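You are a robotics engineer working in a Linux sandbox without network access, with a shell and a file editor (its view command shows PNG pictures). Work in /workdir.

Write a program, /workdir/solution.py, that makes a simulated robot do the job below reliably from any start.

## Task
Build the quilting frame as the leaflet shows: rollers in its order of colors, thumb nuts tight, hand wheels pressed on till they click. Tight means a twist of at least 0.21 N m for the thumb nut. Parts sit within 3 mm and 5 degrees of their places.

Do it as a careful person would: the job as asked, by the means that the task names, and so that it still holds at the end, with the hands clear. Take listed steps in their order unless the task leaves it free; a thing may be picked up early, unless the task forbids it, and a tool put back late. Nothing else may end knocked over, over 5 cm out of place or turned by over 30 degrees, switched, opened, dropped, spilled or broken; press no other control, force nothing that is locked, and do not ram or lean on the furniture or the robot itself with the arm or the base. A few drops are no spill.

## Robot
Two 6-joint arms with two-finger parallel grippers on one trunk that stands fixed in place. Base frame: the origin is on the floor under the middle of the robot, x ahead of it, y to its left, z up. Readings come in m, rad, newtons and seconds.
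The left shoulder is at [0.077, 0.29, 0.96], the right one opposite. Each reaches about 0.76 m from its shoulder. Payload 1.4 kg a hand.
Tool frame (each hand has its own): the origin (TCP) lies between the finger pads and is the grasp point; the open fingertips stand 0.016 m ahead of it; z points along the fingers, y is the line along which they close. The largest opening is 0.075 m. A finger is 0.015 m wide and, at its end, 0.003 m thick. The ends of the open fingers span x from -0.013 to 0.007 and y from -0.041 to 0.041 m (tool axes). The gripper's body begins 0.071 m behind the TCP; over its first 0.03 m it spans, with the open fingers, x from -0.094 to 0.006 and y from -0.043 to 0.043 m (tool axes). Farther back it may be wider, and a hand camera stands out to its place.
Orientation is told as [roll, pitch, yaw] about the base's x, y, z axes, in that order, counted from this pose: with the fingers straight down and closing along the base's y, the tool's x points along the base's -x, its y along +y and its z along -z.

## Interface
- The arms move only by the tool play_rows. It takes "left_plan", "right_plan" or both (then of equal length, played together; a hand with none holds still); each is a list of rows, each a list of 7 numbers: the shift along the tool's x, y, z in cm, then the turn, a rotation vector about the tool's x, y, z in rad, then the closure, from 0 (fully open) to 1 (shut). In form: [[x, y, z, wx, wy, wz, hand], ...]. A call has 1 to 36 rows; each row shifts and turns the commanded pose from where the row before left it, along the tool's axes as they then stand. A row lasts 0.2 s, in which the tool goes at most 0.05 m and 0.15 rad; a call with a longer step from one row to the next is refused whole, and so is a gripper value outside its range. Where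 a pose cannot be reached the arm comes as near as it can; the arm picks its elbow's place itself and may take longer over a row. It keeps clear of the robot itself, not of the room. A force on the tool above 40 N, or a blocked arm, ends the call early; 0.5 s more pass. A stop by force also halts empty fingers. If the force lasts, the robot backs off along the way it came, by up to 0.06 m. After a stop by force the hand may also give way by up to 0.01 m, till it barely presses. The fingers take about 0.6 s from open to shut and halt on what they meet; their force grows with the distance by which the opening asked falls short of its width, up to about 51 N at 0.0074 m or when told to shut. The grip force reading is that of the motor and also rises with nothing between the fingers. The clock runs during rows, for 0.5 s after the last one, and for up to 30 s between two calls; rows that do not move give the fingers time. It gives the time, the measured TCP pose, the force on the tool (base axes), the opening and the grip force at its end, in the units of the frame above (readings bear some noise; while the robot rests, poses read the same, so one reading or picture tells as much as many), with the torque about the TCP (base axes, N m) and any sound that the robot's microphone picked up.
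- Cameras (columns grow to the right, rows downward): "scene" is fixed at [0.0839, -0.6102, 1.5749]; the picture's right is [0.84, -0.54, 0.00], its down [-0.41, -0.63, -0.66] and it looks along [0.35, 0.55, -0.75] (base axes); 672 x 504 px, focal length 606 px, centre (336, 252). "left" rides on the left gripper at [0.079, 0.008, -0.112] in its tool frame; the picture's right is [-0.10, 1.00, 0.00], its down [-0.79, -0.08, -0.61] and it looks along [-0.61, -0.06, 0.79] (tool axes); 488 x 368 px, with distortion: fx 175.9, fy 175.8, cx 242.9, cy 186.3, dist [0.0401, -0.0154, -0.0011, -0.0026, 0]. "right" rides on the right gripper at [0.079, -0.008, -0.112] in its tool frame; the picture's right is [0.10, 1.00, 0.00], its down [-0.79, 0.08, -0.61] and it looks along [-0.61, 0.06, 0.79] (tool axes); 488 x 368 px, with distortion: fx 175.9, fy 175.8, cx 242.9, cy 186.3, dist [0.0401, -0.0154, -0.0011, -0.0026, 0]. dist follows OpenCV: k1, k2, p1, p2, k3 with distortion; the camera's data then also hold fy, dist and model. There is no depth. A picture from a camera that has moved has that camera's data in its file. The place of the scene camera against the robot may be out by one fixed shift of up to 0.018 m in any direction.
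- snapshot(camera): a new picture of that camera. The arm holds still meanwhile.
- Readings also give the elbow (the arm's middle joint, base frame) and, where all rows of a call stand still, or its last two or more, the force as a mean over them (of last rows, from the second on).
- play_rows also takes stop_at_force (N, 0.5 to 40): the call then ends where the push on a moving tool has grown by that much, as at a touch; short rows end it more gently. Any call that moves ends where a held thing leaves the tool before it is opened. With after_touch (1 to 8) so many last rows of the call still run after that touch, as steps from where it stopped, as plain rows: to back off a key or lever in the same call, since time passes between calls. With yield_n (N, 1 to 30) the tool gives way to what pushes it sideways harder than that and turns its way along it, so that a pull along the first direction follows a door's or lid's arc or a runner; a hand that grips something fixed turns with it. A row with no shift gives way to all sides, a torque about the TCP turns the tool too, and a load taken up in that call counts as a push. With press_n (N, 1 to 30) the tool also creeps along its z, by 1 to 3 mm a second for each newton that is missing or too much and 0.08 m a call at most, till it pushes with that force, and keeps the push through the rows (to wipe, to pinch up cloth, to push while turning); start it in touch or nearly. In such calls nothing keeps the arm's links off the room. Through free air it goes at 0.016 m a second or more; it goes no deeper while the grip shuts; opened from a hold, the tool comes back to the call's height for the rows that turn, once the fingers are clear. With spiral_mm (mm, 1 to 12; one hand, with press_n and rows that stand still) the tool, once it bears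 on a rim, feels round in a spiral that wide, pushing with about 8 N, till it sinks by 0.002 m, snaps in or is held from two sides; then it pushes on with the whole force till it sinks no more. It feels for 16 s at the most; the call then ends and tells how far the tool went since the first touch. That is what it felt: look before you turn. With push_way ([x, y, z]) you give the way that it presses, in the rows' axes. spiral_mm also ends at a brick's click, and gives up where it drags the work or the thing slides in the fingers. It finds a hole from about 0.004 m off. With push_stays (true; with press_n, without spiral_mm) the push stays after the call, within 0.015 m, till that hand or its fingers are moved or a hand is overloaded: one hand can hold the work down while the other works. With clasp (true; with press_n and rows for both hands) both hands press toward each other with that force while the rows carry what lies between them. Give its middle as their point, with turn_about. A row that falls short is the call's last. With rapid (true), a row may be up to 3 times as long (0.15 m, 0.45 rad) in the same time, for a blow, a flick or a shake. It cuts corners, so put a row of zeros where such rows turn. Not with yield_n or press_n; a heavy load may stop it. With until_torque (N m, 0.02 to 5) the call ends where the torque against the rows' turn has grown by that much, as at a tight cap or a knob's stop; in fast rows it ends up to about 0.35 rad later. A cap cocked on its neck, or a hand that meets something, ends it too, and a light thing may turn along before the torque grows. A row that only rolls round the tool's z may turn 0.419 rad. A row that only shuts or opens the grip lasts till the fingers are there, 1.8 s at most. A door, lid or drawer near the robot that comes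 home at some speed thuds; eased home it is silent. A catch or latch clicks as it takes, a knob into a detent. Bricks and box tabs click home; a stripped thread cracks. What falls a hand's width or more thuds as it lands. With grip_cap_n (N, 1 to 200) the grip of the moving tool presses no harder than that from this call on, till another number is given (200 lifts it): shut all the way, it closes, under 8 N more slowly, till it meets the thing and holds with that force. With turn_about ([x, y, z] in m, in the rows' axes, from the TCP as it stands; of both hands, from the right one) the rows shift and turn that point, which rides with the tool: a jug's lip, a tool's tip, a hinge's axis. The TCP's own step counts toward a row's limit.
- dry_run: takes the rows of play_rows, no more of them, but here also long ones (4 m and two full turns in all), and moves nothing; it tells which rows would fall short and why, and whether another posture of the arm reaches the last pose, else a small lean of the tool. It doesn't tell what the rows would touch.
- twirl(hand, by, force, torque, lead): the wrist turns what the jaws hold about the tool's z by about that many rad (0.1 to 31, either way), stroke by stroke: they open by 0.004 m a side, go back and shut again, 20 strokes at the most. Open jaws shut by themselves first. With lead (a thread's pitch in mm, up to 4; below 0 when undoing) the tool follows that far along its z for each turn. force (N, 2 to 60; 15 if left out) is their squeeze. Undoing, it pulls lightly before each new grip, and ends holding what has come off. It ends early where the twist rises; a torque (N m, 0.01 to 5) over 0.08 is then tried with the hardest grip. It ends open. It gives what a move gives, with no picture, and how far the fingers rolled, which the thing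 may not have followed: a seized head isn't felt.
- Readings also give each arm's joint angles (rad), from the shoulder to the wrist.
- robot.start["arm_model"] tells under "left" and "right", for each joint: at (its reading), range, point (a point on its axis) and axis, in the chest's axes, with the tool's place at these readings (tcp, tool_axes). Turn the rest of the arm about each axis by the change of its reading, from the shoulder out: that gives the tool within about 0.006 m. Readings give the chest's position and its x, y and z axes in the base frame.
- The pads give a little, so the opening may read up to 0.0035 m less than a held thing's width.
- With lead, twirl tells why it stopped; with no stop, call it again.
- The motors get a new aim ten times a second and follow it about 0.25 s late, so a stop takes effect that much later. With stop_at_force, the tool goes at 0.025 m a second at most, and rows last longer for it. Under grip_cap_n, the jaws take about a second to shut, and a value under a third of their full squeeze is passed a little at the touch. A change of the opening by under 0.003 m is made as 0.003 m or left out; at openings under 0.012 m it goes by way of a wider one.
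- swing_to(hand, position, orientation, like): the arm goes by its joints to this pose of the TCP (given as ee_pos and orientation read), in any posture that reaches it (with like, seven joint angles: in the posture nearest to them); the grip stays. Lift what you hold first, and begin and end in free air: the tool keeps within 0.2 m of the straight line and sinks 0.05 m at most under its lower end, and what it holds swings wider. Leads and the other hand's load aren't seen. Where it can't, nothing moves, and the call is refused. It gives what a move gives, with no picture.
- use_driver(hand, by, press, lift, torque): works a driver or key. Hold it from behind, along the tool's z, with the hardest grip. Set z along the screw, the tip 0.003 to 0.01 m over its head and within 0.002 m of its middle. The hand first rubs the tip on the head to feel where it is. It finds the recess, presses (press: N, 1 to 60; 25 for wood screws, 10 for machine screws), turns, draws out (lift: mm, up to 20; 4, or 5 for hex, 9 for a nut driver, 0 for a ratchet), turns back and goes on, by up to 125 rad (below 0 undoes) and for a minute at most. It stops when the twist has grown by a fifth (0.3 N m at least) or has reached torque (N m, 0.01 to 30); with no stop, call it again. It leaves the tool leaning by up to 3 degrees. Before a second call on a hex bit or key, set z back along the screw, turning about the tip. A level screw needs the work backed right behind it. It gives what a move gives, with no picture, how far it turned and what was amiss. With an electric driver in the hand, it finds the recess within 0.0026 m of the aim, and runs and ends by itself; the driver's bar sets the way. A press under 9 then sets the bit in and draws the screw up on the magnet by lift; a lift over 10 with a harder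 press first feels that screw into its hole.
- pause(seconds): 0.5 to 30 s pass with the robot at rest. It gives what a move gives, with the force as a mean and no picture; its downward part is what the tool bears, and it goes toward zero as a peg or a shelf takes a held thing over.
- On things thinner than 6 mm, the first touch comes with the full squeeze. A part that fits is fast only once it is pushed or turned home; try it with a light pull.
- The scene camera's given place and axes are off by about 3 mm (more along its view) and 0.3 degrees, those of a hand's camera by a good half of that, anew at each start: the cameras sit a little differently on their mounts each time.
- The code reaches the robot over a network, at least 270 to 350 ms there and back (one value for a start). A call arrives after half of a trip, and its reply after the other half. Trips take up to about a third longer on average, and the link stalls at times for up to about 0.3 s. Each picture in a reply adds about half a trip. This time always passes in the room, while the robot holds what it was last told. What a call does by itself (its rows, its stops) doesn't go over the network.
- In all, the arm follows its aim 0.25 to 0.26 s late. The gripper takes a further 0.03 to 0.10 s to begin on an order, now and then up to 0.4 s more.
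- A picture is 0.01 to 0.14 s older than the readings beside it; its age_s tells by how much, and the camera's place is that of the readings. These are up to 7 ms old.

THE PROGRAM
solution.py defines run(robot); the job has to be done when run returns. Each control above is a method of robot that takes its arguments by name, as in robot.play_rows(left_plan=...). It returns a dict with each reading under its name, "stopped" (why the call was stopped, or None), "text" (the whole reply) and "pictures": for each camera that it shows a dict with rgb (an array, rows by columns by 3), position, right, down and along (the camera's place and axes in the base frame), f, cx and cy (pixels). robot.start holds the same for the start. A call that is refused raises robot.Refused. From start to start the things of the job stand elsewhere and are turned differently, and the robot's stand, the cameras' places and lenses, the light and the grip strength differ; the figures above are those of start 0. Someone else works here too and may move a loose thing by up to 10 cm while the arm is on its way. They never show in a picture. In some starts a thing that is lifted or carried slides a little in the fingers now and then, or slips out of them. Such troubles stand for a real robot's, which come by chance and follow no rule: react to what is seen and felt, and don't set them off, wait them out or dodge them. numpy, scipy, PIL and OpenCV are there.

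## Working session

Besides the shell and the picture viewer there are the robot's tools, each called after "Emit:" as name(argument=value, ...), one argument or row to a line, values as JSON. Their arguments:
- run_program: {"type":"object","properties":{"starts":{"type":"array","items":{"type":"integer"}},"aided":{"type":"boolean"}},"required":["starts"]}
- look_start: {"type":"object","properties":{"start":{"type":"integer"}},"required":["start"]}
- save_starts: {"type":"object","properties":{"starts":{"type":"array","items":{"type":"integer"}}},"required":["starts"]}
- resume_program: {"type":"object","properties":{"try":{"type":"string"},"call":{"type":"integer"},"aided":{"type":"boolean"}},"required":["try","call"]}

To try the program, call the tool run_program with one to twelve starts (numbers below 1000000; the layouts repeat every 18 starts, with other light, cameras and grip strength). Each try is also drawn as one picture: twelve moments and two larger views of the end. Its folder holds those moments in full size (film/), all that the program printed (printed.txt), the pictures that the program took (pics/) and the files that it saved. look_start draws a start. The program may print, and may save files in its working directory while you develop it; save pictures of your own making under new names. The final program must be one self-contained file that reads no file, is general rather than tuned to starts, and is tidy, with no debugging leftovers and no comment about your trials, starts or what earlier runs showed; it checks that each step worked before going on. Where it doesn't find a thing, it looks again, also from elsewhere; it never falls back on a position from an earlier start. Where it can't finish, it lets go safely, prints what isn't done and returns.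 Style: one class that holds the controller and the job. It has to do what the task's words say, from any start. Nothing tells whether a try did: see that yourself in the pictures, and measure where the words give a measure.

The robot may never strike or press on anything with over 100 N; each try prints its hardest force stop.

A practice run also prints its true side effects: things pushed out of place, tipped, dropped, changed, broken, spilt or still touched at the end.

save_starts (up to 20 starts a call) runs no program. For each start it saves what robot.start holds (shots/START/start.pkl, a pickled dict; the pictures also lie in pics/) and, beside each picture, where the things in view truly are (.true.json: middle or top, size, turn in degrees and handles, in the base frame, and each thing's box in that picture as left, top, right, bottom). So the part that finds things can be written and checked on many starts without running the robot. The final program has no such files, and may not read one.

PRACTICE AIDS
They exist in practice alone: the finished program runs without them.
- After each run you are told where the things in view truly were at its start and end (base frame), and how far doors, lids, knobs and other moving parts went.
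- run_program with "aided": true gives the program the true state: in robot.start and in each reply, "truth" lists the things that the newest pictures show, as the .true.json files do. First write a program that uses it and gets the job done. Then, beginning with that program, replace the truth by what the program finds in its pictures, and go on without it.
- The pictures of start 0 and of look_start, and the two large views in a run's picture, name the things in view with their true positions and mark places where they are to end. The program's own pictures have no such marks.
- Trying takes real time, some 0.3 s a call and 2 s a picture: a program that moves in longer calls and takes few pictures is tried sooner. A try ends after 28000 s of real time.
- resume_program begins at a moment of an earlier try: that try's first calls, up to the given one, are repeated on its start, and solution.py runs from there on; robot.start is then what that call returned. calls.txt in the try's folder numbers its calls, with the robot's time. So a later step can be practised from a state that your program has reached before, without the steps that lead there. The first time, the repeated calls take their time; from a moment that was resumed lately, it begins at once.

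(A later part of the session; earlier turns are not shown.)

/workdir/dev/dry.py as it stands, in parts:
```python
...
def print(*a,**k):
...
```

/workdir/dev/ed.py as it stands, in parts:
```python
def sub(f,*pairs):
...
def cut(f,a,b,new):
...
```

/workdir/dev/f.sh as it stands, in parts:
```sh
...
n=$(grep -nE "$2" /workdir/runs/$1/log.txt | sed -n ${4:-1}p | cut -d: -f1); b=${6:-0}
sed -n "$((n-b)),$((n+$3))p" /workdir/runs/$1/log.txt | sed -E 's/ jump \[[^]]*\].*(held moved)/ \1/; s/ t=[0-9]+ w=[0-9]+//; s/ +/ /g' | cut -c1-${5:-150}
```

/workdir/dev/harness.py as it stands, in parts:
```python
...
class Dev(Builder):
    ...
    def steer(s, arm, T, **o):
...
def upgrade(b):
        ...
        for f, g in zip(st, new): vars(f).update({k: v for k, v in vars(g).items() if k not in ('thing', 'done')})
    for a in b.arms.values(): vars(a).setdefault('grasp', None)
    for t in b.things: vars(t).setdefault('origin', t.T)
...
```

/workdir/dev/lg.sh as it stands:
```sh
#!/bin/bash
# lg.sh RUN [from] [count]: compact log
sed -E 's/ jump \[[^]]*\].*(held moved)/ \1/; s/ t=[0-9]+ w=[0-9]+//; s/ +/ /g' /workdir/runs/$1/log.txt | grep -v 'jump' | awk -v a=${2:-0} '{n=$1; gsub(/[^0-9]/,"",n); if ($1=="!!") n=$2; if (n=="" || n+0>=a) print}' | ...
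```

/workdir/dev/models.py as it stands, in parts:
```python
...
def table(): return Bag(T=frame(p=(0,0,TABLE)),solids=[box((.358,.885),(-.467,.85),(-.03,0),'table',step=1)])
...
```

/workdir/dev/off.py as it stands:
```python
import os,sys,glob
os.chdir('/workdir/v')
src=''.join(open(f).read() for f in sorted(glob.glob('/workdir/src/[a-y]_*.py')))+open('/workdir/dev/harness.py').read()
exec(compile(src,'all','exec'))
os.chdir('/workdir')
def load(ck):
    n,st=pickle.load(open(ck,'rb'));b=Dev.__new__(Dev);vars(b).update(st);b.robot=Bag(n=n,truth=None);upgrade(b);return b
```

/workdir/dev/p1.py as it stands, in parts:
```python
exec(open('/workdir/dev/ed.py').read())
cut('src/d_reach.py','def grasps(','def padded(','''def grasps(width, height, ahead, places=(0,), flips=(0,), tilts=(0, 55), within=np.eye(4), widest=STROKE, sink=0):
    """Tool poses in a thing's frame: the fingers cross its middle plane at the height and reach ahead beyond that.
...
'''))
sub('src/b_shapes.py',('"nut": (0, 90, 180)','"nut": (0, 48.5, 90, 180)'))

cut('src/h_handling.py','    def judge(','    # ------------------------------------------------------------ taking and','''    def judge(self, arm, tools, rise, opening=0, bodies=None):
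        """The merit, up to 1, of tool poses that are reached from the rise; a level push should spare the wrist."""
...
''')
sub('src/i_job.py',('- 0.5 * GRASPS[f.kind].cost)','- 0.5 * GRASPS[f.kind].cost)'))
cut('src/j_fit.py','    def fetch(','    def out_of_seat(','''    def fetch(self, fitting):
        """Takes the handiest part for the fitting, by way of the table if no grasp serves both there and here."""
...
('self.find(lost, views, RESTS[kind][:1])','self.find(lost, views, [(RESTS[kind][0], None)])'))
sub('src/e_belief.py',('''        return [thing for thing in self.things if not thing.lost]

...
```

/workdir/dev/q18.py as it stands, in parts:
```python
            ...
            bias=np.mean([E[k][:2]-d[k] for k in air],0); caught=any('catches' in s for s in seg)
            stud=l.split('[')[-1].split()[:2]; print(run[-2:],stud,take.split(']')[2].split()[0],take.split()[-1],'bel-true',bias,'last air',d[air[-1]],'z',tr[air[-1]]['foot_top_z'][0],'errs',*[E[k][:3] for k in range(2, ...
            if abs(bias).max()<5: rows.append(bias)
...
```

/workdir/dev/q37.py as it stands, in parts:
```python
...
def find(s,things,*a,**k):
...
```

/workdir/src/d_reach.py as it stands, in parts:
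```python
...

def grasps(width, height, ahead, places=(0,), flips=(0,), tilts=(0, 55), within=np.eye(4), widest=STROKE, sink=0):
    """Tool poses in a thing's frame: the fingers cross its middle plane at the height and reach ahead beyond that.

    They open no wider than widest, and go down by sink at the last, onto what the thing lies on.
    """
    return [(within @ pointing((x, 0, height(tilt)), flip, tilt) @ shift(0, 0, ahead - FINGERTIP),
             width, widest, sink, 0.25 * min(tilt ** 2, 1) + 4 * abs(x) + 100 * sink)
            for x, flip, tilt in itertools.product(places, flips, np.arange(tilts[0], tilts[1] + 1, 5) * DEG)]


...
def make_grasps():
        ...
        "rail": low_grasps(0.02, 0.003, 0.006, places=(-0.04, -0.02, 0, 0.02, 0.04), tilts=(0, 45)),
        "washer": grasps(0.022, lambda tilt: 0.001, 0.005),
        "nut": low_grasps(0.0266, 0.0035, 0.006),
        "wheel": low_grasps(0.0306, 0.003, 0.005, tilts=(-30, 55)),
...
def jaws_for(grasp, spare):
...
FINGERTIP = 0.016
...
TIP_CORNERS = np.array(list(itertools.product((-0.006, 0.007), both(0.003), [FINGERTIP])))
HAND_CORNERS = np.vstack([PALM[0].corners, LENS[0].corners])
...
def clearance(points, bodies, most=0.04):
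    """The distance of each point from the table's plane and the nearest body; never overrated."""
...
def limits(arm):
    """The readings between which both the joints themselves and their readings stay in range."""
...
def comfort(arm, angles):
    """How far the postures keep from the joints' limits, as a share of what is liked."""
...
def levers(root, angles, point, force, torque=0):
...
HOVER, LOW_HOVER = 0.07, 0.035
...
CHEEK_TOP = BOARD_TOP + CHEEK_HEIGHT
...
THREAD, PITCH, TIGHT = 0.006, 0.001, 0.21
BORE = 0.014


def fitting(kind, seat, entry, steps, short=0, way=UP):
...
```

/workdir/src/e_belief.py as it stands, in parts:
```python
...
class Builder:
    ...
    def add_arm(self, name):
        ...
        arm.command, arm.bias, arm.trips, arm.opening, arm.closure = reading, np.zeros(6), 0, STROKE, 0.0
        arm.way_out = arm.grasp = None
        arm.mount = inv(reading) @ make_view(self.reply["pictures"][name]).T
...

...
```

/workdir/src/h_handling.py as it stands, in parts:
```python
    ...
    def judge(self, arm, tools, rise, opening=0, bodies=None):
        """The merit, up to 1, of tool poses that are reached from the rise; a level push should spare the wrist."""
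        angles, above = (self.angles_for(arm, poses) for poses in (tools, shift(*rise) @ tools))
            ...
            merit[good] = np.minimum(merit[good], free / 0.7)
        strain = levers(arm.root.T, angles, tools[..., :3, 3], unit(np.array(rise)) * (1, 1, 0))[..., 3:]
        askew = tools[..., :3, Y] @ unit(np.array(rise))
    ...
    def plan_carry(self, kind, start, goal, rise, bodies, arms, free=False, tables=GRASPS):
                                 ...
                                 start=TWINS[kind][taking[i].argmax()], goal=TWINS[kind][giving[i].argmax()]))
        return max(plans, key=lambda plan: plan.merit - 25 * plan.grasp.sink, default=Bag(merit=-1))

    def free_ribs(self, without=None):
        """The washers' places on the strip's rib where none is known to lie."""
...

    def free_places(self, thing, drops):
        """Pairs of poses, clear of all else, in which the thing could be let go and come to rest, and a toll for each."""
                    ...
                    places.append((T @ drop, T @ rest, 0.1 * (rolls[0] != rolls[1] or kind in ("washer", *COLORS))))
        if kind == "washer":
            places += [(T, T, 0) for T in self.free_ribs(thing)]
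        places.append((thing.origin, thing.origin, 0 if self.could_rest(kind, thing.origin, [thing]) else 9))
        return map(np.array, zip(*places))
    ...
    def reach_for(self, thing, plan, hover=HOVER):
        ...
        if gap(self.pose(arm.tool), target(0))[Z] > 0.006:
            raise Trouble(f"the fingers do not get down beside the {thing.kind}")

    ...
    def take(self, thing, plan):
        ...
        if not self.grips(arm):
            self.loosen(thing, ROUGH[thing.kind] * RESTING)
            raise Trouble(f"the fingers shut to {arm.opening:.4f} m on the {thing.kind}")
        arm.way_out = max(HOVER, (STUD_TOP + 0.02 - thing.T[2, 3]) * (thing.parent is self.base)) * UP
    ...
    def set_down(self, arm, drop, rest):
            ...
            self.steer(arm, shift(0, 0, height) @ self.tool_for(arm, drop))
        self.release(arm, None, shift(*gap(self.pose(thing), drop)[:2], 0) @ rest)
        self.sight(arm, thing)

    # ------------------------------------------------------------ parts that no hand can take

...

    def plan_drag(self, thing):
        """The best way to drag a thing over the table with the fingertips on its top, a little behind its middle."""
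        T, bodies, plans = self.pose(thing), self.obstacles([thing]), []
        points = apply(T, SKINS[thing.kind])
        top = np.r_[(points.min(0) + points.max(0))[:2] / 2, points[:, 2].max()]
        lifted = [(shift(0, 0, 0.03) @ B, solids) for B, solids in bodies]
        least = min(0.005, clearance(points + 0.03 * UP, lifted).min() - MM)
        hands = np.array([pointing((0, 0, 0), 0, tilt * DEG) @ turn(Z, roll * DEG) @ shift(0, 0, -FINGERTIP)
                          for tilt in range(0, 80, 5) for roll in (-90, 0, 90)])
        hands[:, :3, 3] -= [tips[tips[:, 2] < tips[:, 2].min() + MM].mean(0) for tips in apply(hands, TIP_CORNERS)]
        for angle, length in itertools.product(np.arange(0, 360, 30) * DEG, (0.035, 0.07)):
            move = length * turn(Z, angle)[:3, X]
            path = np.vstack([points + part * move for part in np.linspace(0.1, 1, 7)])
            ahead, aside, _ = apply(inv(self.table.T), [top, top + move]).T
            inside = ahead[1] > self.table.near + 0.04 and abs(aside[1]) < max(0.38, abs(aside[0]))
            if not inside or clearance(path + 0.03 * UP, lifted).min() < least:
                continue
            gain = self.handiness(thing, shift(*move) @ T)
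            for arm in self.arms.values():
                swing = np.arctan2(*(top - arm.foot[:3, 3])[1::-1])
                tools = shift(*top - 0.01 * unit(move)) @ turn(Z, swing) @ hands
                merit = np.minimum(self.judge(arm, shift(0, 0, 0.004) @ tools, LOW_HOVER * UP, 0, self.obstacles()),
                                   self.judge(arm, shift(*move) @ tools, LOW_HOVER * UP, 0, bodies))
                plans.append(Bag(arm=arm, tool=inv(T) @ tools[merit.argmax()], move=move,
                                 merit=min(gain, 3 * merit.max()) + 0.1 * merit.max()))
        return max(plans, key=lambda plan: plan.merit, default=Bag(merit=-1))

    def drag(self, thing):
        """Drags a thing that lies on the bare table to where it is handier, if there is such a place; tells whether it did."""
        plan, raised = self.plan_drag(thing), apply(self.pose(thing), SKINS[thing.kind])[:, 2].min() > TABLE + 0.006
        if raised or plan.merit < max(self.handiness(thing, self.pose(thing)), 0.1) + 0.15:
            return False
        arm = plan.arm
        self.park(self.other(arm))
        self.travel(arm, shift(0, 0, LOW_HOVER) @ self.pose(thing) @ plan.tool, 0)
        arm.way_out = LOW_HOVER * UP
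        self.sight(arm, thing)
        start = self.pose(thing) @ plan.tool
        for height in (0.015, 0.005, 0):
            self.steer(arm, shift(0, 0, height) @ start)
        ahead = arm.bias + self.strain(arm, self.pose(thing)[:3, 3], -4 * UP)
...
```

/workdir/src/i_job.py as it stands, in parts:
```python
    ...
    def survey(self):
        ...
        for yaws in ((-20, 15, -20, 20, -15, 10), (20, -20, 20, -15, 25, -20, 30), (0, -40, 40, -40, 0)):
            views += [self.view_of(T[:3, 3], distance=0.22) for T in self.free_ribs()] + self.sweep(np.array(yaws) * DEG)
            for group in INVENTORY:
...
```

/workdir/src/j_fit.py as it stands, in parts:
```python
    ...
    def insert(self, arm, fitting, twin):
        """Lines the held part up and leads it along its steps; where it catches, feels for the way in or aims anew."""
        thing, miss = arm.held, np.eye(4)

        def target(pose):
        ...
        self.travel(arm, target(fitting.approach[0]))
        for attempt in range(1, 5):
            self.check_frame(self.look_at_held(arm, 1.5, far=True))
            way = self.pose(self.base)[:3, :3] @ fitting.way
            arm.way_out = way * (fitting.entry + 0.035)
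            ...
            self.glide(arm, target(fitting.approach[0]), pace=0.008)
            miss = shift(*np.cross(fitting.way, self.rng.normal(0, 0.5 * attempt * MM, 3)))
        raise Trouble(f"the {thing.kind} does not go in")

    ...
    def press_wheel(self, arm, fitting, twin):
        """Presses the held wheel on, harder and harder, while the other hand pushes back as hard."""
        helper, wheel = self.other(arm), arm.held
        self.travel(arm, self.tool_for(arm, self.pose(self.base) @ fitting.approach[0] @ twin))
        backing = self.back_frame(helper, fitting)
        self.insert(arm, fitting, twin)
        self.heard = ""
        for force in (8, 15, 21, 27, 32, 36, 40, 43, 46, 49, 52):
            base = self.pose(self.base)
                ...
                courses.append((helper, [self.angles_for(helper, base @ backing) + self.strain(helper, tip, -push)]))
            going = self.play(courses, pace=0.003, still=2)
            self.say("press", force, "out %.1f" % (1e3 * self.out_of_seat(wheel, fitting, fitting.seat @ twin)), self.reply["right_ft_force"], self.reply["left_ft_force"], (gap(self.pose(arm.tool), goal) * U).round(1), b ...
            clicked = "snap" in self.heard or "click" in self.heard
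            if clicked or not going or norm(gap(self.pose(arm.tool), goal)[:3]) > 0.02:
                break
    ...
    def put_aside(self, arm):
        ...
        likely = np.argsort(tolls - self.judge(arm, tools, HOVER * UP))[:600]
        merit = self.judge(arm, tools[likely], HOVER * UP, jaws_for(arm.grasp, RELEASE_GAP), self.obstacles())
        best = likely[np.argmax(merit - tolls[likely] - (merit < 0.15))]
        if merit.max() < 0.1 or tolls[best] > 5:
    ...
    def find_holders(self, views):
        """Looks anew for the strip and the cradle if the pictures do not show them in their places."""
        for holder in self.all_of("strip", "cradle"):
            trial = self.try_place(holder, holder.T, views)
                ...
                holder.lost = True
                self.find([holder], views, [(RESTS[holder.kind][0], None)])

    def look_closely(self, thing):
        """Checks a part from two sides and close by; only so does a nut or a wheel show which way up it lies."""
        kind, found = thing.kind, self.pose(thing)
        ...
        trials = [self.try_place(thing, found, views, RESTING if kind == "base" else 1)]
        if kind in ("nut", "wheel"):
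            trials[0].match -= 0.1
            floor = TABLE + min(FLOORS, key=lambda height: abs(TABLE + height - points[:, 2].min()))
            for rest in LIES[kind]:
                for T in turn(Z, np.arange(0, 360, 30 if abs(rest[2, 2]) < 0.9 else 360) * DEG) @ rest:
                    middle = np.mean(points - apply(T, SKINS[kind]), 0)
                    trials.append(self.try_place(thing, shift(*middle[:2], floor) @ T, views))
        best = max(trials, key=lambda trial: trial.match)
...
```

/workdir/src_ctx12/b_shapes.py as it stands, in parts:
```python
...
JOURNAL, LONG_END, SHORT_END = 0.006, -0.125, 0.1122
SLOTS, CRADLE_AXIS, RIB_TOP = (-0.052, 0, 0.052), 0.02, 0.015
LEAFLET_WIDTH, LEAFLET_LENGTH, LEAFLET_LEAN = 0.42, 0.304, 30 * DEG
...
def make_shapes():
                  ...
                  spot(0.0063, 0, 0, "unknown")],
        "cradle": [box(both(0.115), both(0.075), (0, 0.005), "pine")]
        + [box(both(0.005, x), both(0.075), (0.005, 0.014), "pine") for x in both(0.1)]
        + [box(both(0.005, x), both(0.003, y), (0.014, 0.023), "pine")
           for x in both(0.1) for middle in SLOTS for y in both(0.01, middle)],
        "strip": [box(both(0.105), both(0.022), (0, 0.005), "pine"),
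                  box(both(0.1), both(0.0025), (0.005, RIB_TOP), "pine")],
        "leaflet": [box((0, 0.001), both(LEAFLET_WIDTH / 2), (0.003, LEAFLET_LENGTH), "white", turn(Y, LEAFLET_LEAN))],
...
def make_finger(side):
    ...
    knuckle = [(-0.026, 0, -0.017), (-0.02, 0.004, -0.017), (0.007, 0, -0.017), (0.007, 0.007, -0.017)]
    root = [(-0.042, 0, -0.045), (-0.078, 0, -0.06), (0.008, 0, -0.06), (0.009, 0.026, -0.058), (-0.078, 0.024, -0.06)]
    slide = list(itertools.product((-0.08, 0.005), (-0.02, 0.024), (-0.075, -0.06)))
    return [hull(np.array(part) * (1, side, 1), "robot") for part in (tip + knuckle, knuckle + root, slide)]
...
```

```bash
cd /workdir; cat > dev/q42.py <<'EOF'
import pickle,sys,numpy as np
np.set_printoptions(precision=1,suppress=True,legacy='1.25',linewidth=200)
run,a,b,fin=sys.argv[1],*map(int,sys.argv[2:5]); rec={r[0]:r[3] for r in pickle.load(open(f'runs/{run}/rec.pkl','rb'))}
W=lambda n:[t for t in rec[n].get('truth') or [] if t['name']=='washer' and t['centre'][2]>.82]
top=max(W(a),key=lambda t:t['centre'][2]); f=min(W(fin),key=lambda t:np.linalg.norm(np.subtract(t['centre'],top['centre'])[:2]))
print(f['centre'])
for n in range(a,b):
    if W(n): t=max(W(n),key=lambda t:t['centre'][2]); print(n,1e3*np.subtract(t['centre'],f['centre'])[:2],t['foot_top_z'],end=' | ')
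EOF
python3 dev/q42.py 030_start90 386 432 470; echo; dev/lg.sh 030_start90 383 14 130; python3 dev/ov.py 030_start90 2 330 200 330 280 1.7 386 393
```

```text
[0.388, 0.085, 0.828]
386 [-2.  0.] [0.854, 0.857] | 387 [-2.  0.] [0.85, 0.852] | 388 [-3.  1.] [0.847, 0.85] | 389 [-3.  0.] [0.848, 0.85] | 390 [-4.  1.] [0.845, 0.847] | 391 [-4.  1.] [0.845, 0.847] | 392 [-3.  1.] [0.845, 0.847] | 393 [-3.  1.] [0.845, 0.847] | 394 [-2.  1.] [0.86, 0.862] | 395 [-2.  1.] [0.86, 0.862] | 396 [-3.  1.] [0.858, 0.861] | 397 [-2.  1.] [0.854, 0.856] | 398 [-2.  1.] [0.854, 0.856] | 399 [-2.  0.] [0.85, 0.853] | 400 [-3.  1.] [0.847, 0.849] | 401 [-2.  2.] [0.845, 0.847] | 402 [-2.  2.] [0.845, 0.847] | 403 [-2.  2.] [0.845, 0.847] | 404 [-2.  2.] [0.845, 0.847] | 405 [-1.  1.] [0.86, 0.863] | 406 [-1.  1.] [0.86, 0.863] | 407 [-3.  0.] [0.857, 0.86] | 408 [-2. -1.] [0.853, 0.856] | 409 [-2. -1.] [0.853, 0.856] | 410 [-3.  0.] [0.851, 0.853] | 411 [-3. -1.] [0.847, 0.849] | 412 [-3. -1.] [0.846, 0.848] | 413 [-3. -1.] [0.845, 0.847] | 414 [-2. -1.] [0.845, 0.847] | 415 [-2. -1.] [0.845, 0.847] | 416 [-2. -1.] [0.863, 0.865] | 417 [-2. -1.] [0.863, 0.865] | 418 [-4.  2.] [0.858, 0.86] | 419 [-3.  2.] [0.853, 0.855] | 420 [-3.  2.] [0.853, 0.855] | 421 [-3.  2.] [0.85, 0.853] | 422 [-3.  1.] [0.848, 0.85] | 423 [-3.  2.] [0.847, 0.85] | 424 [-4.  2.] [0.845, 0.847] | 425 [-4.  2.] [0.845, 0.847] | 426 [-4.  2.] [0.845, 0.847] | 427 [-4.  2.] [0.845, 0.847] | 428 [-3.  1.] [0.862, 0.864] | 429 [-2.  1.] [0.912, 0.914] | 430 [185.   1.] [0.827, 0.829] | 431 [185.   1.] [0.827, 0.829] | 
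CK None
[383] look 383 left held moved [ 0.392 -0.02 0.135 0.012 -0.103 -0.005]
[383] look 383 left held moved [ 0.182 -0.041 -0.084 0.019 -0.307 -0.009]
[383] look 383 left held moved [ 0.182 -0.042 -0.086 0.022 -0.319 -0.011]
[383] HELD washer [(7.8, array([ 0.4, -0. , 0.1, 0. , -0.1, -0. ])), (4.7, array([ 0.2, -0. , -0.1, 0. , -0.3, -0. ])), (4.7, arra
[383] look 383 left held moved [ 0.035 -0.014 -0.048 0.011 -0.004 -0.005]
[384] steer l err [-0.5 1.2 -1.9 0.4 0.2 0. ] F [-3.8, 2.3, 0.8] z 123.9
[385] steer l err [ 1.1 0.2 0.4 0.2 -0.1 0.1] F [0.4, 1.2, 1.9] z 122.1
[386] look 386 left held moved [-0.005 -0.004 -0.019 0.004 -0.078 -0.002]
[387] steer l err [ 0.9 -0. -0.5 0.1 -0.3 0. ] F [-0.6, 0.0, 1.0] z 118.3
[388] steer l err [-0.4 0.8 -0.1 0.3 0. 0. ] F [1.5, 0.3, 1.7] z 115.7
[389] steer l err [ 0. -0.5 0.5 0.2 -0.1 -0.1] F [-3.6, 3.3, 0.5] z 116.2
[390] steer l err [-1.4 0.5 0.3 0.3 0. -0. ] F [0.4, 0.9, 5.0] z 113.1
[391] steer l err [-1.2 0.4 2.6 0.3 0.1 -0. ] F [-2.9, 2.4, 11.4] z 112.4
```

View /workdir/v/a.png

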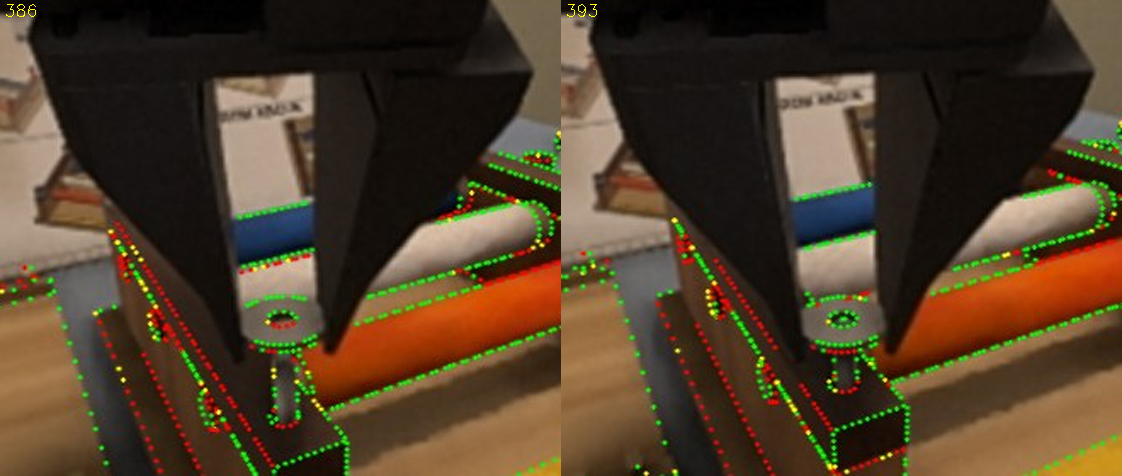

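```bash
cd /workdir; for f in runs/0{26,27,28,29,30}_start*/log.txt; do awk -v f=$f '/PUT /{k=$5} /TAKE/{tilt=$NF; z=$(NF-4)} /FEEL/{if (k=="washer") {print f, k, z, tilt, $0; n=1}} /SEATED|Mishap|catches/{if(n){print "      ->", $0; n=0}}' $f | sed -E 's/ t=[0-9]+ w=[0-9]+//; s/ +/ /g; s/runs.//; s/.log.txt//' | cut -c1-190; done | head -40; grep -c FEEL runs/030*/log.txt | tr '\n' ' '
```

```text
029_start72 washer 17.647] 50 [329] FEEL [ 103.698 -106.746 87.672] [[0.0034, -0.0043, -0.0177]]
 -> [332] SEATED washer out -0.9 match 0.23 shown 15
029_start73 washer 17.647] 50 [350] FEEL [ 101.567 -104.236 90.856] [[0.0019, -0.0016, -0.0158]]
 -> [353] SEATED washer out -1.0 match 0.32 shown 16
029_start73 washer 11.337] 20 [376] FEEL [-91.099 99.953 94.385] [[0.0007, -0.0016, -0.0097]]
 -> [379] SEATED washer out 0.3 match 0.78 shown 18
029_start75 washer 10.011] 35 [322] FEEL [103.811 100.524 97.231] [[0.0063, -0.0007, -0.006]]
 -> [327] SEATED washer out -0.7 match 0.38 shown 13
029_start76 washer 17.647] 50 [460] FEEL [ 93.855 -100.653 87.557] [[-0.0044, 0.0019, -0.0188]]
 -> [463] SEATED washer out 0.6 match 0.65 shown 25
029_start76 washer 10.969] 25 [512] FEEL [ -91.662 -100.779 91.775] [[-0.0003, -0.0025, -0.013]]
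 -> [515] SEATED washer out 0.4 match 0.69 shown 17
029_start80 washer 8.071] 50 [353] FEEL [106.467 -98.443 96.629] [[0.0072, 0.0038, -0.0106]]
 -> [356] SEATED washer out -0.4 match 0.27 shown 15
029_start81 washer 12.] 0 [356] FEEL [-91.263 98.349 93.632] [[0.0015, -0.0034, -0.0108]]
 -> [359] SEATED washer out 0.4 match 0.88 shown 23
029_start82 washer 10.526] 30 [315] FEEL [ 94.61 100.257 95.038] [[-0.0029, 0.0008, -0.0106]]
 -> [318] SEATED washer out 0.7 match 0.44 shown 20
029_start82 washer 8.071] 50 [341] FEEL [ 106.778 -101.397 90.643] [[0.0086, 0.0006, -0.0158]]
 -> [347] SEATED washer out -0.4 match 0.40 shown 18
runs/030_start101/log.txt:0 runs/030_start84/log.txt:1 runs/030_start85/log.txt:1 runs/030_start86/log.txt:1 runs/030_start87/log.txt:0 runs/030_start88/log.txt:2 runs/030_start89/log.txt:2 runs/030_start90/log.txt:0 runs/030_start93/log.txt:2 runs/030_start94/log.txt:0 runs/030_start95/log.txt:3 runs/030_start96/log.txt:0 
```

```bash
cd /workdir; cp -r src src_ctx13; python3 dev/q18.py washer 030 2>&1 | grep -v "no truth\|no final" | sed -E "s/ last air.*errs.*\] ?(C?)$/ \1/; s/bel-true//; s/\['//; s/', '/ /; s/\]?'\]//; s/ +/ /g" | awk '{printf "%s; ", $0} END {print ""}' | cut -c1-2500;  python3 dev/q18.py nut 030 2>&1 | tail -1
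```

```text
01 0.093 0.1 right 55 [ 0.1 -1. ] ; 01 0.093 -0.1 right 50 [-0.2 -0.5] ; 01 -0.093 0.1 right 55 [-1.6 0.6] ; 84 0.093 0.1 left 30 [ 0.6 -0.9] ; 84 0.093 -0.1 left 50 [-1.1 -0.7] ; 84 -0.093 0.1 left 20 [1. 0.6] ; 84 -0.093 -0.1 left 25 [-1.6 -0.7] ; 85 0.093 0.1 left 50 [-0.9 -1.3] ; 85 0.093 -0.1 left 50 [-1.7 1. ] C; 85 -0.093 0.1 left 25 [0.1 0.2] ; 85 -0.093 -0.1 left 30 [-0. -1.3] ; 86 0.093 0.1 left 40 [0.3 0.3] ; 86 0.093 -0.1 left 54 [-0.9 -0.7] C; 86 -0.093 0.1 left 20 [ 0.1 -0.8] ; 86 -0.093 -0.1 left 30 [ 1.3 -0.7] ; 88 0.093 0.1 left 40 [-2.1 0.5] C; 88 0.093 -0.1 left 55 [-0.8 -0.2] ; 88 -0.093 0.1 left 15 [0.6 0.2] ; 88 -0.093 -0.1 left 30 [-0.7 -0.3] ; 89 0.093 0.1 left 40 [ 0.2 -1.1] ; 89 0.093 -0.1 left 55 [-0.9 -1.5] C; 89 -0.093 0.1 left 20 [-0.1 -0.6] ; 89 -0.093 -0.1 left 30 [-0.1 0.4] ; 90 0.093 0.1 left 30 [ 0.3 -0.8] ; 90 0.093 -0.1 left 55 [ 0.2 -3.2] ; 90 -0.093 0.1 left 3 [-0.9 1. ] ; 93 0.093 0.1 left 30 [1.2 0.3] ; 93 0.093 -0.1 left 45 [ 1.4 -1.2] ; 93 -0.093 0.1 left 15 [-0.1 0.3] ; 93 -0.093 -0.1 left 35 [0.9 0.3] ; 94 0.093 0.1 left 55 [0.3 0.2] ; 94 0.093 -0.1 left 55 [-0.8 -1.9] C; 94 -0.093 0.1 left 35 [ 0.6 -0.2] ; 95 0.093 0.1 left 30 [ 0.9 -1.2] ; 95 0.093 -0.1 left 50 [ 0.7 -0.9] ; 95 -0.093 0.1 left 20 [-0.3 -0.8] ; 95 -0.093 -0.1 left 40 [ 0.6 -1.7] ; 96 0.093 0.1 left 35 [0. 0.6] ; 96 0.093 -0.1 left 58 [-2.9 0.3] C; 96 -0.093 0.1 left 25 [1. 0.3] ; 96 -0.093 -0.1 left 25 [ 0.2 -0.6] ; [-0.1 -0.4] [1. 0.9]; 
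IndexError: list index out of range
```

```bash
cd /workdir; python3 - <<'EOF'
import sys; sys.path.insert(0,'dev')
from ed import *
sub('src/b_shapes.py',
("(-0.078, 0, -0.06), (0.008, 0, -0.06), (0.009, 0.026, -0.058), (-0.078, 0.024, -0.06)]","(-0.094, 0, -0.06), (0.008, 0, -0.06), (0.009, 0.026, -0.058), (-0.094, 0.024, -0.06)]"),
("root = [(-0.042, 0, -0.045), (-0.094","root = [(-0.094"),
("itertools.product((-0.08, 0.005), (-0.02, 0.024)","itertools.product((-0.094, 0.005), (-0.02, 0.024)"),
("SLOTS, CRADLE_AXIS, RIB_TOP = (-0.052, 0, 0.052), 0.02, 0.015","SLOTS, CRADLE_AXIS, PLATE_TOP, RIB_TOP = (-0.052, 0, 0.052), 0.02, 0.005, 0.015"),
('''"cradle": [box(both(0.115), both(0.075), (0, 0.005), "pine")]
        + [box(both(0.005, x), both(0.075), (0.005, 0.014)''','''"cradle": [box(both(0.115), both(0.075), (0, PLATE_TOP), "pine")]
        + [box(both(0.005, x), both(0.075), (PLATE_TOP, 0.014)'''),
('''both(0.022), (0, 0.005), "pine"),
                  box(both(0.1), both(0.0025), (0.005, RIB_TOP)''','''both(0.022), (0, PLATE_TOP), "pine"),
                  box(both(0.1), both(0.0025), (PLATE_TOP, RIB_TOP)'''),
)
sub('src/d_reach.py',
("0.25 * min(tilt ** 2, 1) + 4 * abs(x) + 100 * sink)","0.25 * min(tilt ** 2, 1) + 4 * abs(x) + 200 * sink)"),
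('''        "washer": grasps(0.022, lambda tilt: 0.001, 0.005),
''','''        "washer": [row for tilt in range(0, 56, 5) for row in
                   grasps(0.022, lambda _: 0.001, 0.0045, tilts=(tilt, tilt), back=0.003 * np.sin(tilt * DEG))],
'''),
("within=np.eye(4), widest=STROKE, sink=0):","within=np.eye(4), widest=STROKE, sink=0, back=0):"),
("@ shift(0, 0, ahead - FINGERTIP),","@ shift(-back, 0, ahead - FINGERTIP),"),
("    They open no wider than widest, and go down by sink at the last, onto what the thing lies on.\n","    They open no wider than widest, hold the thing nearer to their back edge by back, and go down by sink at the\n    last, onto what the thing lies on.\n"),
("BORE = 0.014\n","BORE = 0.014\nMISSES = ((0, 0), (1, 0), (-1, 0), (0, 1), (0, -1), (2, 0), (-2, 0), (1, -1), (-1, 1), (1, 1), (-1, -1))\n"),
)
sub('src/e_belief.py',
("arm.way_out = arm.grasp = None","arm.way_out, arm.grasp, arm.flops = None, None, []"),
)
sub('src/h_handling.py',
('''        strain = levers(arm.root.T, angles,''','''        for T in arm.flops:
            alike = np.sum(tools[..., :3, :3] * T[:3, :3], (-1, -2)) > 1 + 2 * np.cos(18 * DEG)
            merit[good & alike & (norm(tools[..., :3, 3] - T[:3, 3]) < 0.02)] *= 0.6
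        strain = levers(arm.root.T, angles,'''),
('''"""The merit, up to 1, of tool poses that are reached from the rise; a level push should spare the wrist."""''',
'''"""The merit, up to 1, of tool poses that are reached from the rise.

        Poses like one that has failed count less, and a level push should spare the wrist.
        """'''),
("plan.merit - 25 * plan.grasp.sink","plan.merit - 100 * plan.grasp.sink"),
('''        if kind == "washer":
            places += [(T, T, 0) for T in self.free_ribs(thing)]
''','''        places += [(T, T, 0) for T in self.vacancies(kind, thing)]
'''),
('''            raise Trouble(f"the fingers do not get down''','''            arm.flops.append(target(0))
            raise Trouble(f"the fingers do not get down'''),
('''            self.loosen(thing, ROUGH[thing.kind] * RESTING)
            raise Trouble(f"the fingers shut''','''            arm.flops.append(self.pose(arm.tool))
            thing.lost = True
            raise Trouble(f"the fingers shut'''),
('''        self.release(arm, None, shift(*gap(self.pose(thing), drop)[:2], 0) @ rest)
''','''        self.release(arm, None, shift(*gap(self.pose(thing), drop)[:2], 0) @ rest)
        for holder in self.all_of("strip", "cradle"):
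            self.loosen(holder, ROUGH[holder.kind] * RESTING * (norm(gap(holder.T, rest)[:3]) < SIZES[holder.kind]))
'''),
)
cut('src/h_handling.py','    def free_ribs','    def free_places','''    def vacancies(self, kind, without=None):
        """The places in the holder of washers or rollers where none is known to lie; a roller fits either way round."""
        family = COLORS if kind in COLORS else (kind,)
        name, _, places = HOLDERS.get("white" if kind in COLORS else kind, (None, None, ()))
        taken = [self.pose(thing)[:3, 3] for k in family for thing in self.loose(k) if thing is not without]
        places = [holder.T @ T @ turn(Z, yaw) for holder in self.all_of(name) if not holder.lost
                  for T in places for yaw in (0, np.pi)[:1 + (kind in COLORS)]]
        return [T for T in places if all(norm(T[:3, 3] - point) > 0.035 for point in taken)]

''')
s=open('src/h_handling.py').read(); i=s.index('    def plan_drag')
open('src/h_handling.py','w').write(s[:i]+'''    def plan_drag(self, thing):
        """The best way to draw a thing toward an arm, with the shut fingers hooked over its far edge."""
        T, bodies, plans = self.pose(thing), self.obstacles([thing]), []
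        points = apply(T, SKINS[thing.kind])
        top = np.r_[(points.min(0) + points.max(0))[:2] / 2, points[:, 2].max()]
        lifted = [(shift(0, 0, 0.03) @ B, solids) for B, solids in bodies]
        least = min(0.005, clearance(points + 0.03 * UP, lifted).min() - MM)
        hands = np.array([pointing((0, 0, 0), 0, tilt * DEG) @ turn(Z, roll * DEG) @ shift(0, 0, -FINGERTIP)
                          for tilt in range(0, 71, 5) for roll in (-90, 0, 90)])
        hands[:, :3, 3] -= [tips[tips[:, 2] < tips[:, 2].min() + MM].mean(0) for tips in apply(hands, TIP_CORNERS)]
        for arm, veer, length in itertools.product(self.arms.values(), (0, -15, 15, -35, 35), (0.035, 0.06, 0.09, 0.13)):
            facing = shift(*top) @ turn(Z, np.arctan2(*(top - arm.foot[:3, 3])[1::-1]) + veer * DEG)
            move = -length * facing[:3, X]
            path = np.vstack([points + part * move for part in np.linspace(0.1, 1, 9)])
            ahead, aside, _ = apply(inv(self.table.T), [top, top + move]).T
            inside = ahead[1] > self.table.near + 0.04 and abs(aside[1]) < max(0.4, abs(aside[0]))
            if not inside or clearance(path + 0.03 * UP, lifted).min() < least:
                continue
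            ahead, aside, _ = apply(inv(facing), points).T
            tools = facing @ shift(ahead[np.abs(aside) < 0.008].max() + 0.007, 0, 0) @ hands
            merit = np.min([self.judge(arm, shift(*way) @ tools, LOW_HOVER * UP, 0, bodies) for way in (0 * move, move)], 0)
            best = np.argmax(merit.clip(max=0.5) - 0.5 * tools[:, 2, 2])
            if merit[best] > 0.1:
                gain = min(self.handiness(thing, shift(*move) @ T), 3 * merit[best], 0.8)
                plans.append(Bag(arm=arm, tool=shift(*-T[:3, 3]) @ tools[best], move=move,
                                 merit=gain + 0.1 * merit[best] - length))
        return max(plans, key=lambda plan: plan.merit, default=Bag(merit=-1))

    def drag(self, thing):
        """Draws a thing that lies on the bare table, a short way at a time, to where it is handier; tells whether it did."""
        plan, raised = self.plan_drag(thing), apply(self.pose(thing), SKINS[thing.kind])[:, 2].min() > TABLE + 0.006
        if raised or plan.merit < max(self.handiness(thing, self.pose(thing)), 0.1) + 0.1:
            return False
        arm, way, goal = plan.arm, unit(plan.move), self.pose(thing)[:3, 3] + plan.move

        def hook(height):
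            return shift(*self.pose(thing)[:3, 3] + height * UP) @ plan.tool

        self.park(self.other(arm))
        self.travel(arm, hook(LOW_HOVER), 0)
        for _ in range(9):
            self.sight(arm, thing)
            left = (goal - self.pose(thing)[:3, 3]) @ way
            if left < 0.006:
                break
            arm.way_out = LOW_HOVER * UP
            self.glide(arm, hook(0.018))
            for height in (0.01, 0.003, -0.002):
                self.steer(arm, hook(height))
            course = between(hook(-0.002), shift(*min(left + 0.005, 0.028) * way) @ hook(-0.002), 6)
            ahead, touch = arm.bias + self.strain(arm, self.pose(thing)[:3, 3], -2 * UP), self.pose(arm.tool)
            self.play([(arm, self.angles_for(arm, course) + ahead)], pace=0.004, still=2)
            moved = gap(self.pose(arm.tool), touch)[:3] @ way - 0.003
            self.attach(thing, None, ROUGH[thing.kind] * RESTING, shift(*moved * way) @ self.pose(thing))
            self.relax([arm])
            arm.way_out = 0.022 * UP - 0.004 * way
            self.withdraw([arm])
        return True
''')
sub('src/i_job.py',("for T in self.free_ribs()]",'for T in self.vacancies("washer")]'))
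sub('src/j_fit.py',
('''where it catches, feels for the way in or aims anew."""
        thing, miss = arm.held, np.eye(4)
''','''where it catches, feels for the way in or aims aside.

        The camera judges the distance along the pads worst, so the aim is varied along them first.
        """
        thing, miss = arm.held, np.eye(4)
'''),
('''        for attempt in range(1, 5):
            self.check_frame(self.look_at_held(arm, 1.5, far=True))
''','''        for along, across in MISSES if thing.kind == "washer" else MISSES[:5]:
            self.check_frame(self.look_at_held(arm, 1.5, far=True))
            ahead = unit(np.cross(fitting.way, (inv(self.pose(self.base)) @ self.pose(arm.tool))[:3, Y]))
            miss = shift(*(along * ahead + across * np.cross(fitting.way, ahead)) * (2.4 if thing.kind in ROUND else 1.2) * MM)
'''),
('''            miss = shift(*np.cross(fitting.way, self.rng.normal(0, 0.5 * attempt * MM, 3)))
''',''),
('''        """Presses the held wheel on, harder and harder, while the other hand pushes back as hard."""''',
'''        """Presses the held wheel on, harder and harder, while the other hand pushes back as hard.

        The arms give way, so about two thirds of the force asked arrives. The two last pushes are brisk, since the
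        robot would end a slow one at 40 N.
        """'''),
("for force in (8, 15, 21, 27, 32, 36, 40, 43, 46, 49, 52):","for force in (8, 15, 21, 27, 32, 36, 40, 44, 48, 52, 68, 84):"),
("going = self.play(courses, pace=0.003, still=2)","self.play(courses, pace=0.003 if force < 60 else 0.045, still=2)"),
("if clicked or not going or norm(gap(self.pose(arm.tool), goal)[:3]) > 0.02:","if clicked or norm(gap(self.pose(arm.tool), goal)[:3]) > 0.012 + 0.0002 * force:"),
('''        merit = self.judge(arm, tools[likely], HOVER * UP, jaws_for(arm.grasp, RELEASE_GAP), self.obstacles())
''','''        merit = np.min([self.judge(arm, tools[likely], HOVER * UP, jaws_for(arm.grasp, spare), self.obstacles())
                        for spare in (0, RELEASE_GAP)], 0)
'''),
('''        """Looks anew for the strip and the cradle if the pictures do not show them in their places."""
''','''        """Fits the strip and the cradle afresh, and looks for them if the pictures do not show them near their places."""
'''),
('''                self.find([holder], views, [(RESTS[holder.kind][0], None)])
''','''                self.find([holder], views, [(RESTS[holder.kind][0], None)])
            elif trial.match > 0.45:
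                self.attach(holder, None, spread(1.5, 0.7) * RESTING, trial.T)
'''),
('''        if kind in ("nut", "wheel"):
            trials[0].match -= 0.1
            floor = TABLE + min(FLOORS, key=lambda height: abs(TABLE + height - points[:, 2].min()))
            for rest in LIES[kind]:
''','''        if kind in ROUND:
            trials[0].match -= 0.1
            floors = {min(FLOORS, key=lambda height: abs(TABLE + height - points[:, 2].min()))}
            if kind == "washer" and max(floors) < CHEEK_TOP:
                floors |= {0, PLATE_TOP, RIB_TOP}
            for floor, rest in itertools.product(floors, LIES[kind]):
'''),
("shift(*middle[:2], floor) @ T","shift(*middle[:2], TABLE + floor) @ T"),
)
sub('dev/harness.py',("vars(a).setdefault('grasp', None)","vars(a).setdefault('grasp', None); vars(a).setdefault('flops', [])"))
EOF
grep -n "free_ribs" src/*.py dev/harness.py dev/dry.py; cat > dev/q43.py <<'EOF'
exec(open('/workdir/dev/off.py').read())
for ck in sys.argv[1:]:
    b=load(ck)
    for t in b.loose('nut')+b.loose('wheel'):
        h=b.handiness(t,b.pose(t))
        if h<.3:
            t0=time.time(); p=b.plan_drag(t); print(ck,t.kind,t.T[:3,3],t.T[2,2].round(2),'h %.2f m %.2f'%(h,p.merit),p.merit>-1 and (p.arm.name,p.move,round(np.arccos(-p.tool[2,2])/DEG),b.angles_for(p.arm,shift(*t.T[:3,3])@p.tool)),'%.1fs'%(time.time()-t0))
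EOF
python3 dev/q43.py runs/030_start96/ck_drag535.pkl runs/030_start96/ck_drag557.pkl runs/029_start76/ck_drag515.pkl runs/030_start101/ck_survey.pkl
```

```text
runs/030_start96/ck_drag535.pkl nut [ 0.747 -0.346  0.74 ] 1.0 h -0.54 m 0.81 ('right', array([-0.06 ,  0.004, -0.   ]), 65, array([-0.103,  1.514, -0.827, -1.717,  0.037, -1.522])) 1.0s
runs/030_start96/ck_drag535.pkl wheel [0.755 0.196 0.74 ] 1.0 h -0.27 m 0.80 ('left', array([-0.035, -0.004, -0.   ]), 55, array([-0.095,  1.473, -0.912, -1.472,  0.165,  1.665])) 0.6s
runs/030_start96/ck_drag557.pkl nut [ 0.715 -0.356  0.746] 0.66 h -0.11 m 0.75 ('right', array([-0.123,  0.043, -0.   ]), 50, array([-0.054,  1.33 , -0.721, -1.362, -0.215, -1.72 ])) 1.5s
runs/030_start96/ck_drag557.pkl wheel [0.755 0.196 0.74 ] 1.0 h -0.23 m 0.80 ('left', array([-0.032,  0.014, -0.   ]), 55, array([-0.131,  1.47 , -0.909, -1.464, -0.235, -1.76 ])) 0.5s
runs/029_start76/ck_drag515.pkl nut [ 0.776 -0.422  0.74 ] 1.0 h -0.55 m -1.00 False 0.3s
runs/030_start101/ck_survey.pkl wheel [ 0.757 -0.227  0.74 ] 1.0 h -0.06 m 0.82 ('right', array([-0.059,  0.009, -0.   ]), 50, array([ 0.061,  1.373, -0.779, -1.453, -0.143, -1.818])) 1.2s
```

```bash
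cd /workdir; cat > dev/q44.py <<'EOF'
exec(open('/workdir/dev/off.py').read())
b=load('runs/029_start76/ck_drag515.pkl'); t=max(b.loose('nut'),key=lambda t:t.T[0,3]); arm=b.arms['right']
print([n.T[:2,3] for n in b.loose('nut')], arm.root.T[:3,3], arm.joints.T, limits(arm))
top=t.T[:3,3]+(0,0,.017); facing=shift(*top)@turn(Z,np.arctan2(*(top-arm.foot[:3,3])[1::-1]))
for tilt in (60,65,68,70,72,75):
  for roll in (-90,90,-75,75):
    h=pointing((0,0,0),0,tilt*DEG)@turn(Z,roll*DEG)@shift(0,0,-FINGERTIP); tips=apply(h,TIP_CORNERS); h[:3,3]-=tips[tips[:,2]<tips[:,2].min()+MM].mean(0)
    T=facing@shift(.0203,0,0)@h; q=b.angles_for(arm,T)
    print(tilt,roll,'J3 %.2f comfort %.2f head %.1f judge %.2f'%(q[2],comfort(arm,q),1e3*(apply(T,HAND_CORNERS)[:,2].min()-TABLE),b.judge(arm,T[None],LOW_HOVER*UP,0,b.obstacles([t]))[0]),end=' | ')
  print()
EOF
python3 dev/q44.py
```

```text
[array([ 0.44 , -0.424]), array([ 0.776, -0.422]), array([ 0.578, -0.426]), array([ 0.513, -0.419])] [ 0.046 -0.299  0.959] [ 0.004  0.011  0.    -0.045 -0.024  0.022] (array([-2.583, -1.535, -1.14 , -3.061, -1.511, -2.059]), array([ 2.579,  2.048,  1.483, -0.05 ,  1.535,  2.037]))
60 -90 J3 -1.33 comfort -0.55 head 25.9 judge -0.74
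60 90 J3 -1.33 comfort -0.55 head 25.9 judge -0.74
60 -75 J3 -1.33 comfort -0.55 head 27.3 judge -0.72
60 75 J3 -1.33 comfort -0.55 head 27.3 judge -0.72

65 -90 J3 -1.33 comfort -0.55 head 17.5 judge -0.76
65 90 J3 -1.33 comfort -0.55 head 17.5 judge -0.76
65 -75 J3 -1.33 comfort -0.55 head 19.0 judge -0.73
65 75 J3 -1.33 comfort -0.55 head 19.0 judge -0.73

68 -90 J3 -1.25 comfort -0.31 head 12.5 judge -0.53
68 90 J3 -1.24 comfort -0.27 head 12.5 judge -0.50
68 -75 J3 -1.33 comfort -0.55 head 14.0 judge -0.74
68 75 J3 -1.33 comfort -0.55 head 14.0 judge -0.74

70 -90 J3 -1.16 comfort -0.05 head 9.2 judge -0.28
70 90 J3 -1.15 comfort -0.03 head 9.2 judge -0.26
70 -75 J3 -1.33 comfort -0.55 head 10.7 judge -0.74
70 75 J3 -1.33 comfort -0.55 head 10.7 judge -0.74

72 -90 J3 -1.12 comfort 0.06 head 5.8 judge -0.17
72 90 J3 -1.11 comfort 0.08 head 5.8 judge -0.15
72 -75 J3 -1.18 comfort -0.12 head 7.4 judge -0.32
72 75 J3 -1.17 comfort -0.08 head 7.4 judge -0.29

75 -90 J3 -1.10 comfort 0.12 head 0.9 judge -0.11
75 90 J3 -1.09 comfort 0.15 head 0.9 judge -0.11
75 -75 J3 -1.11 comfort 0.08 head 2.4 judge -0.13
75 75 J3 -1.10 comfort 0.11 head 2.4 judge -0.10
```

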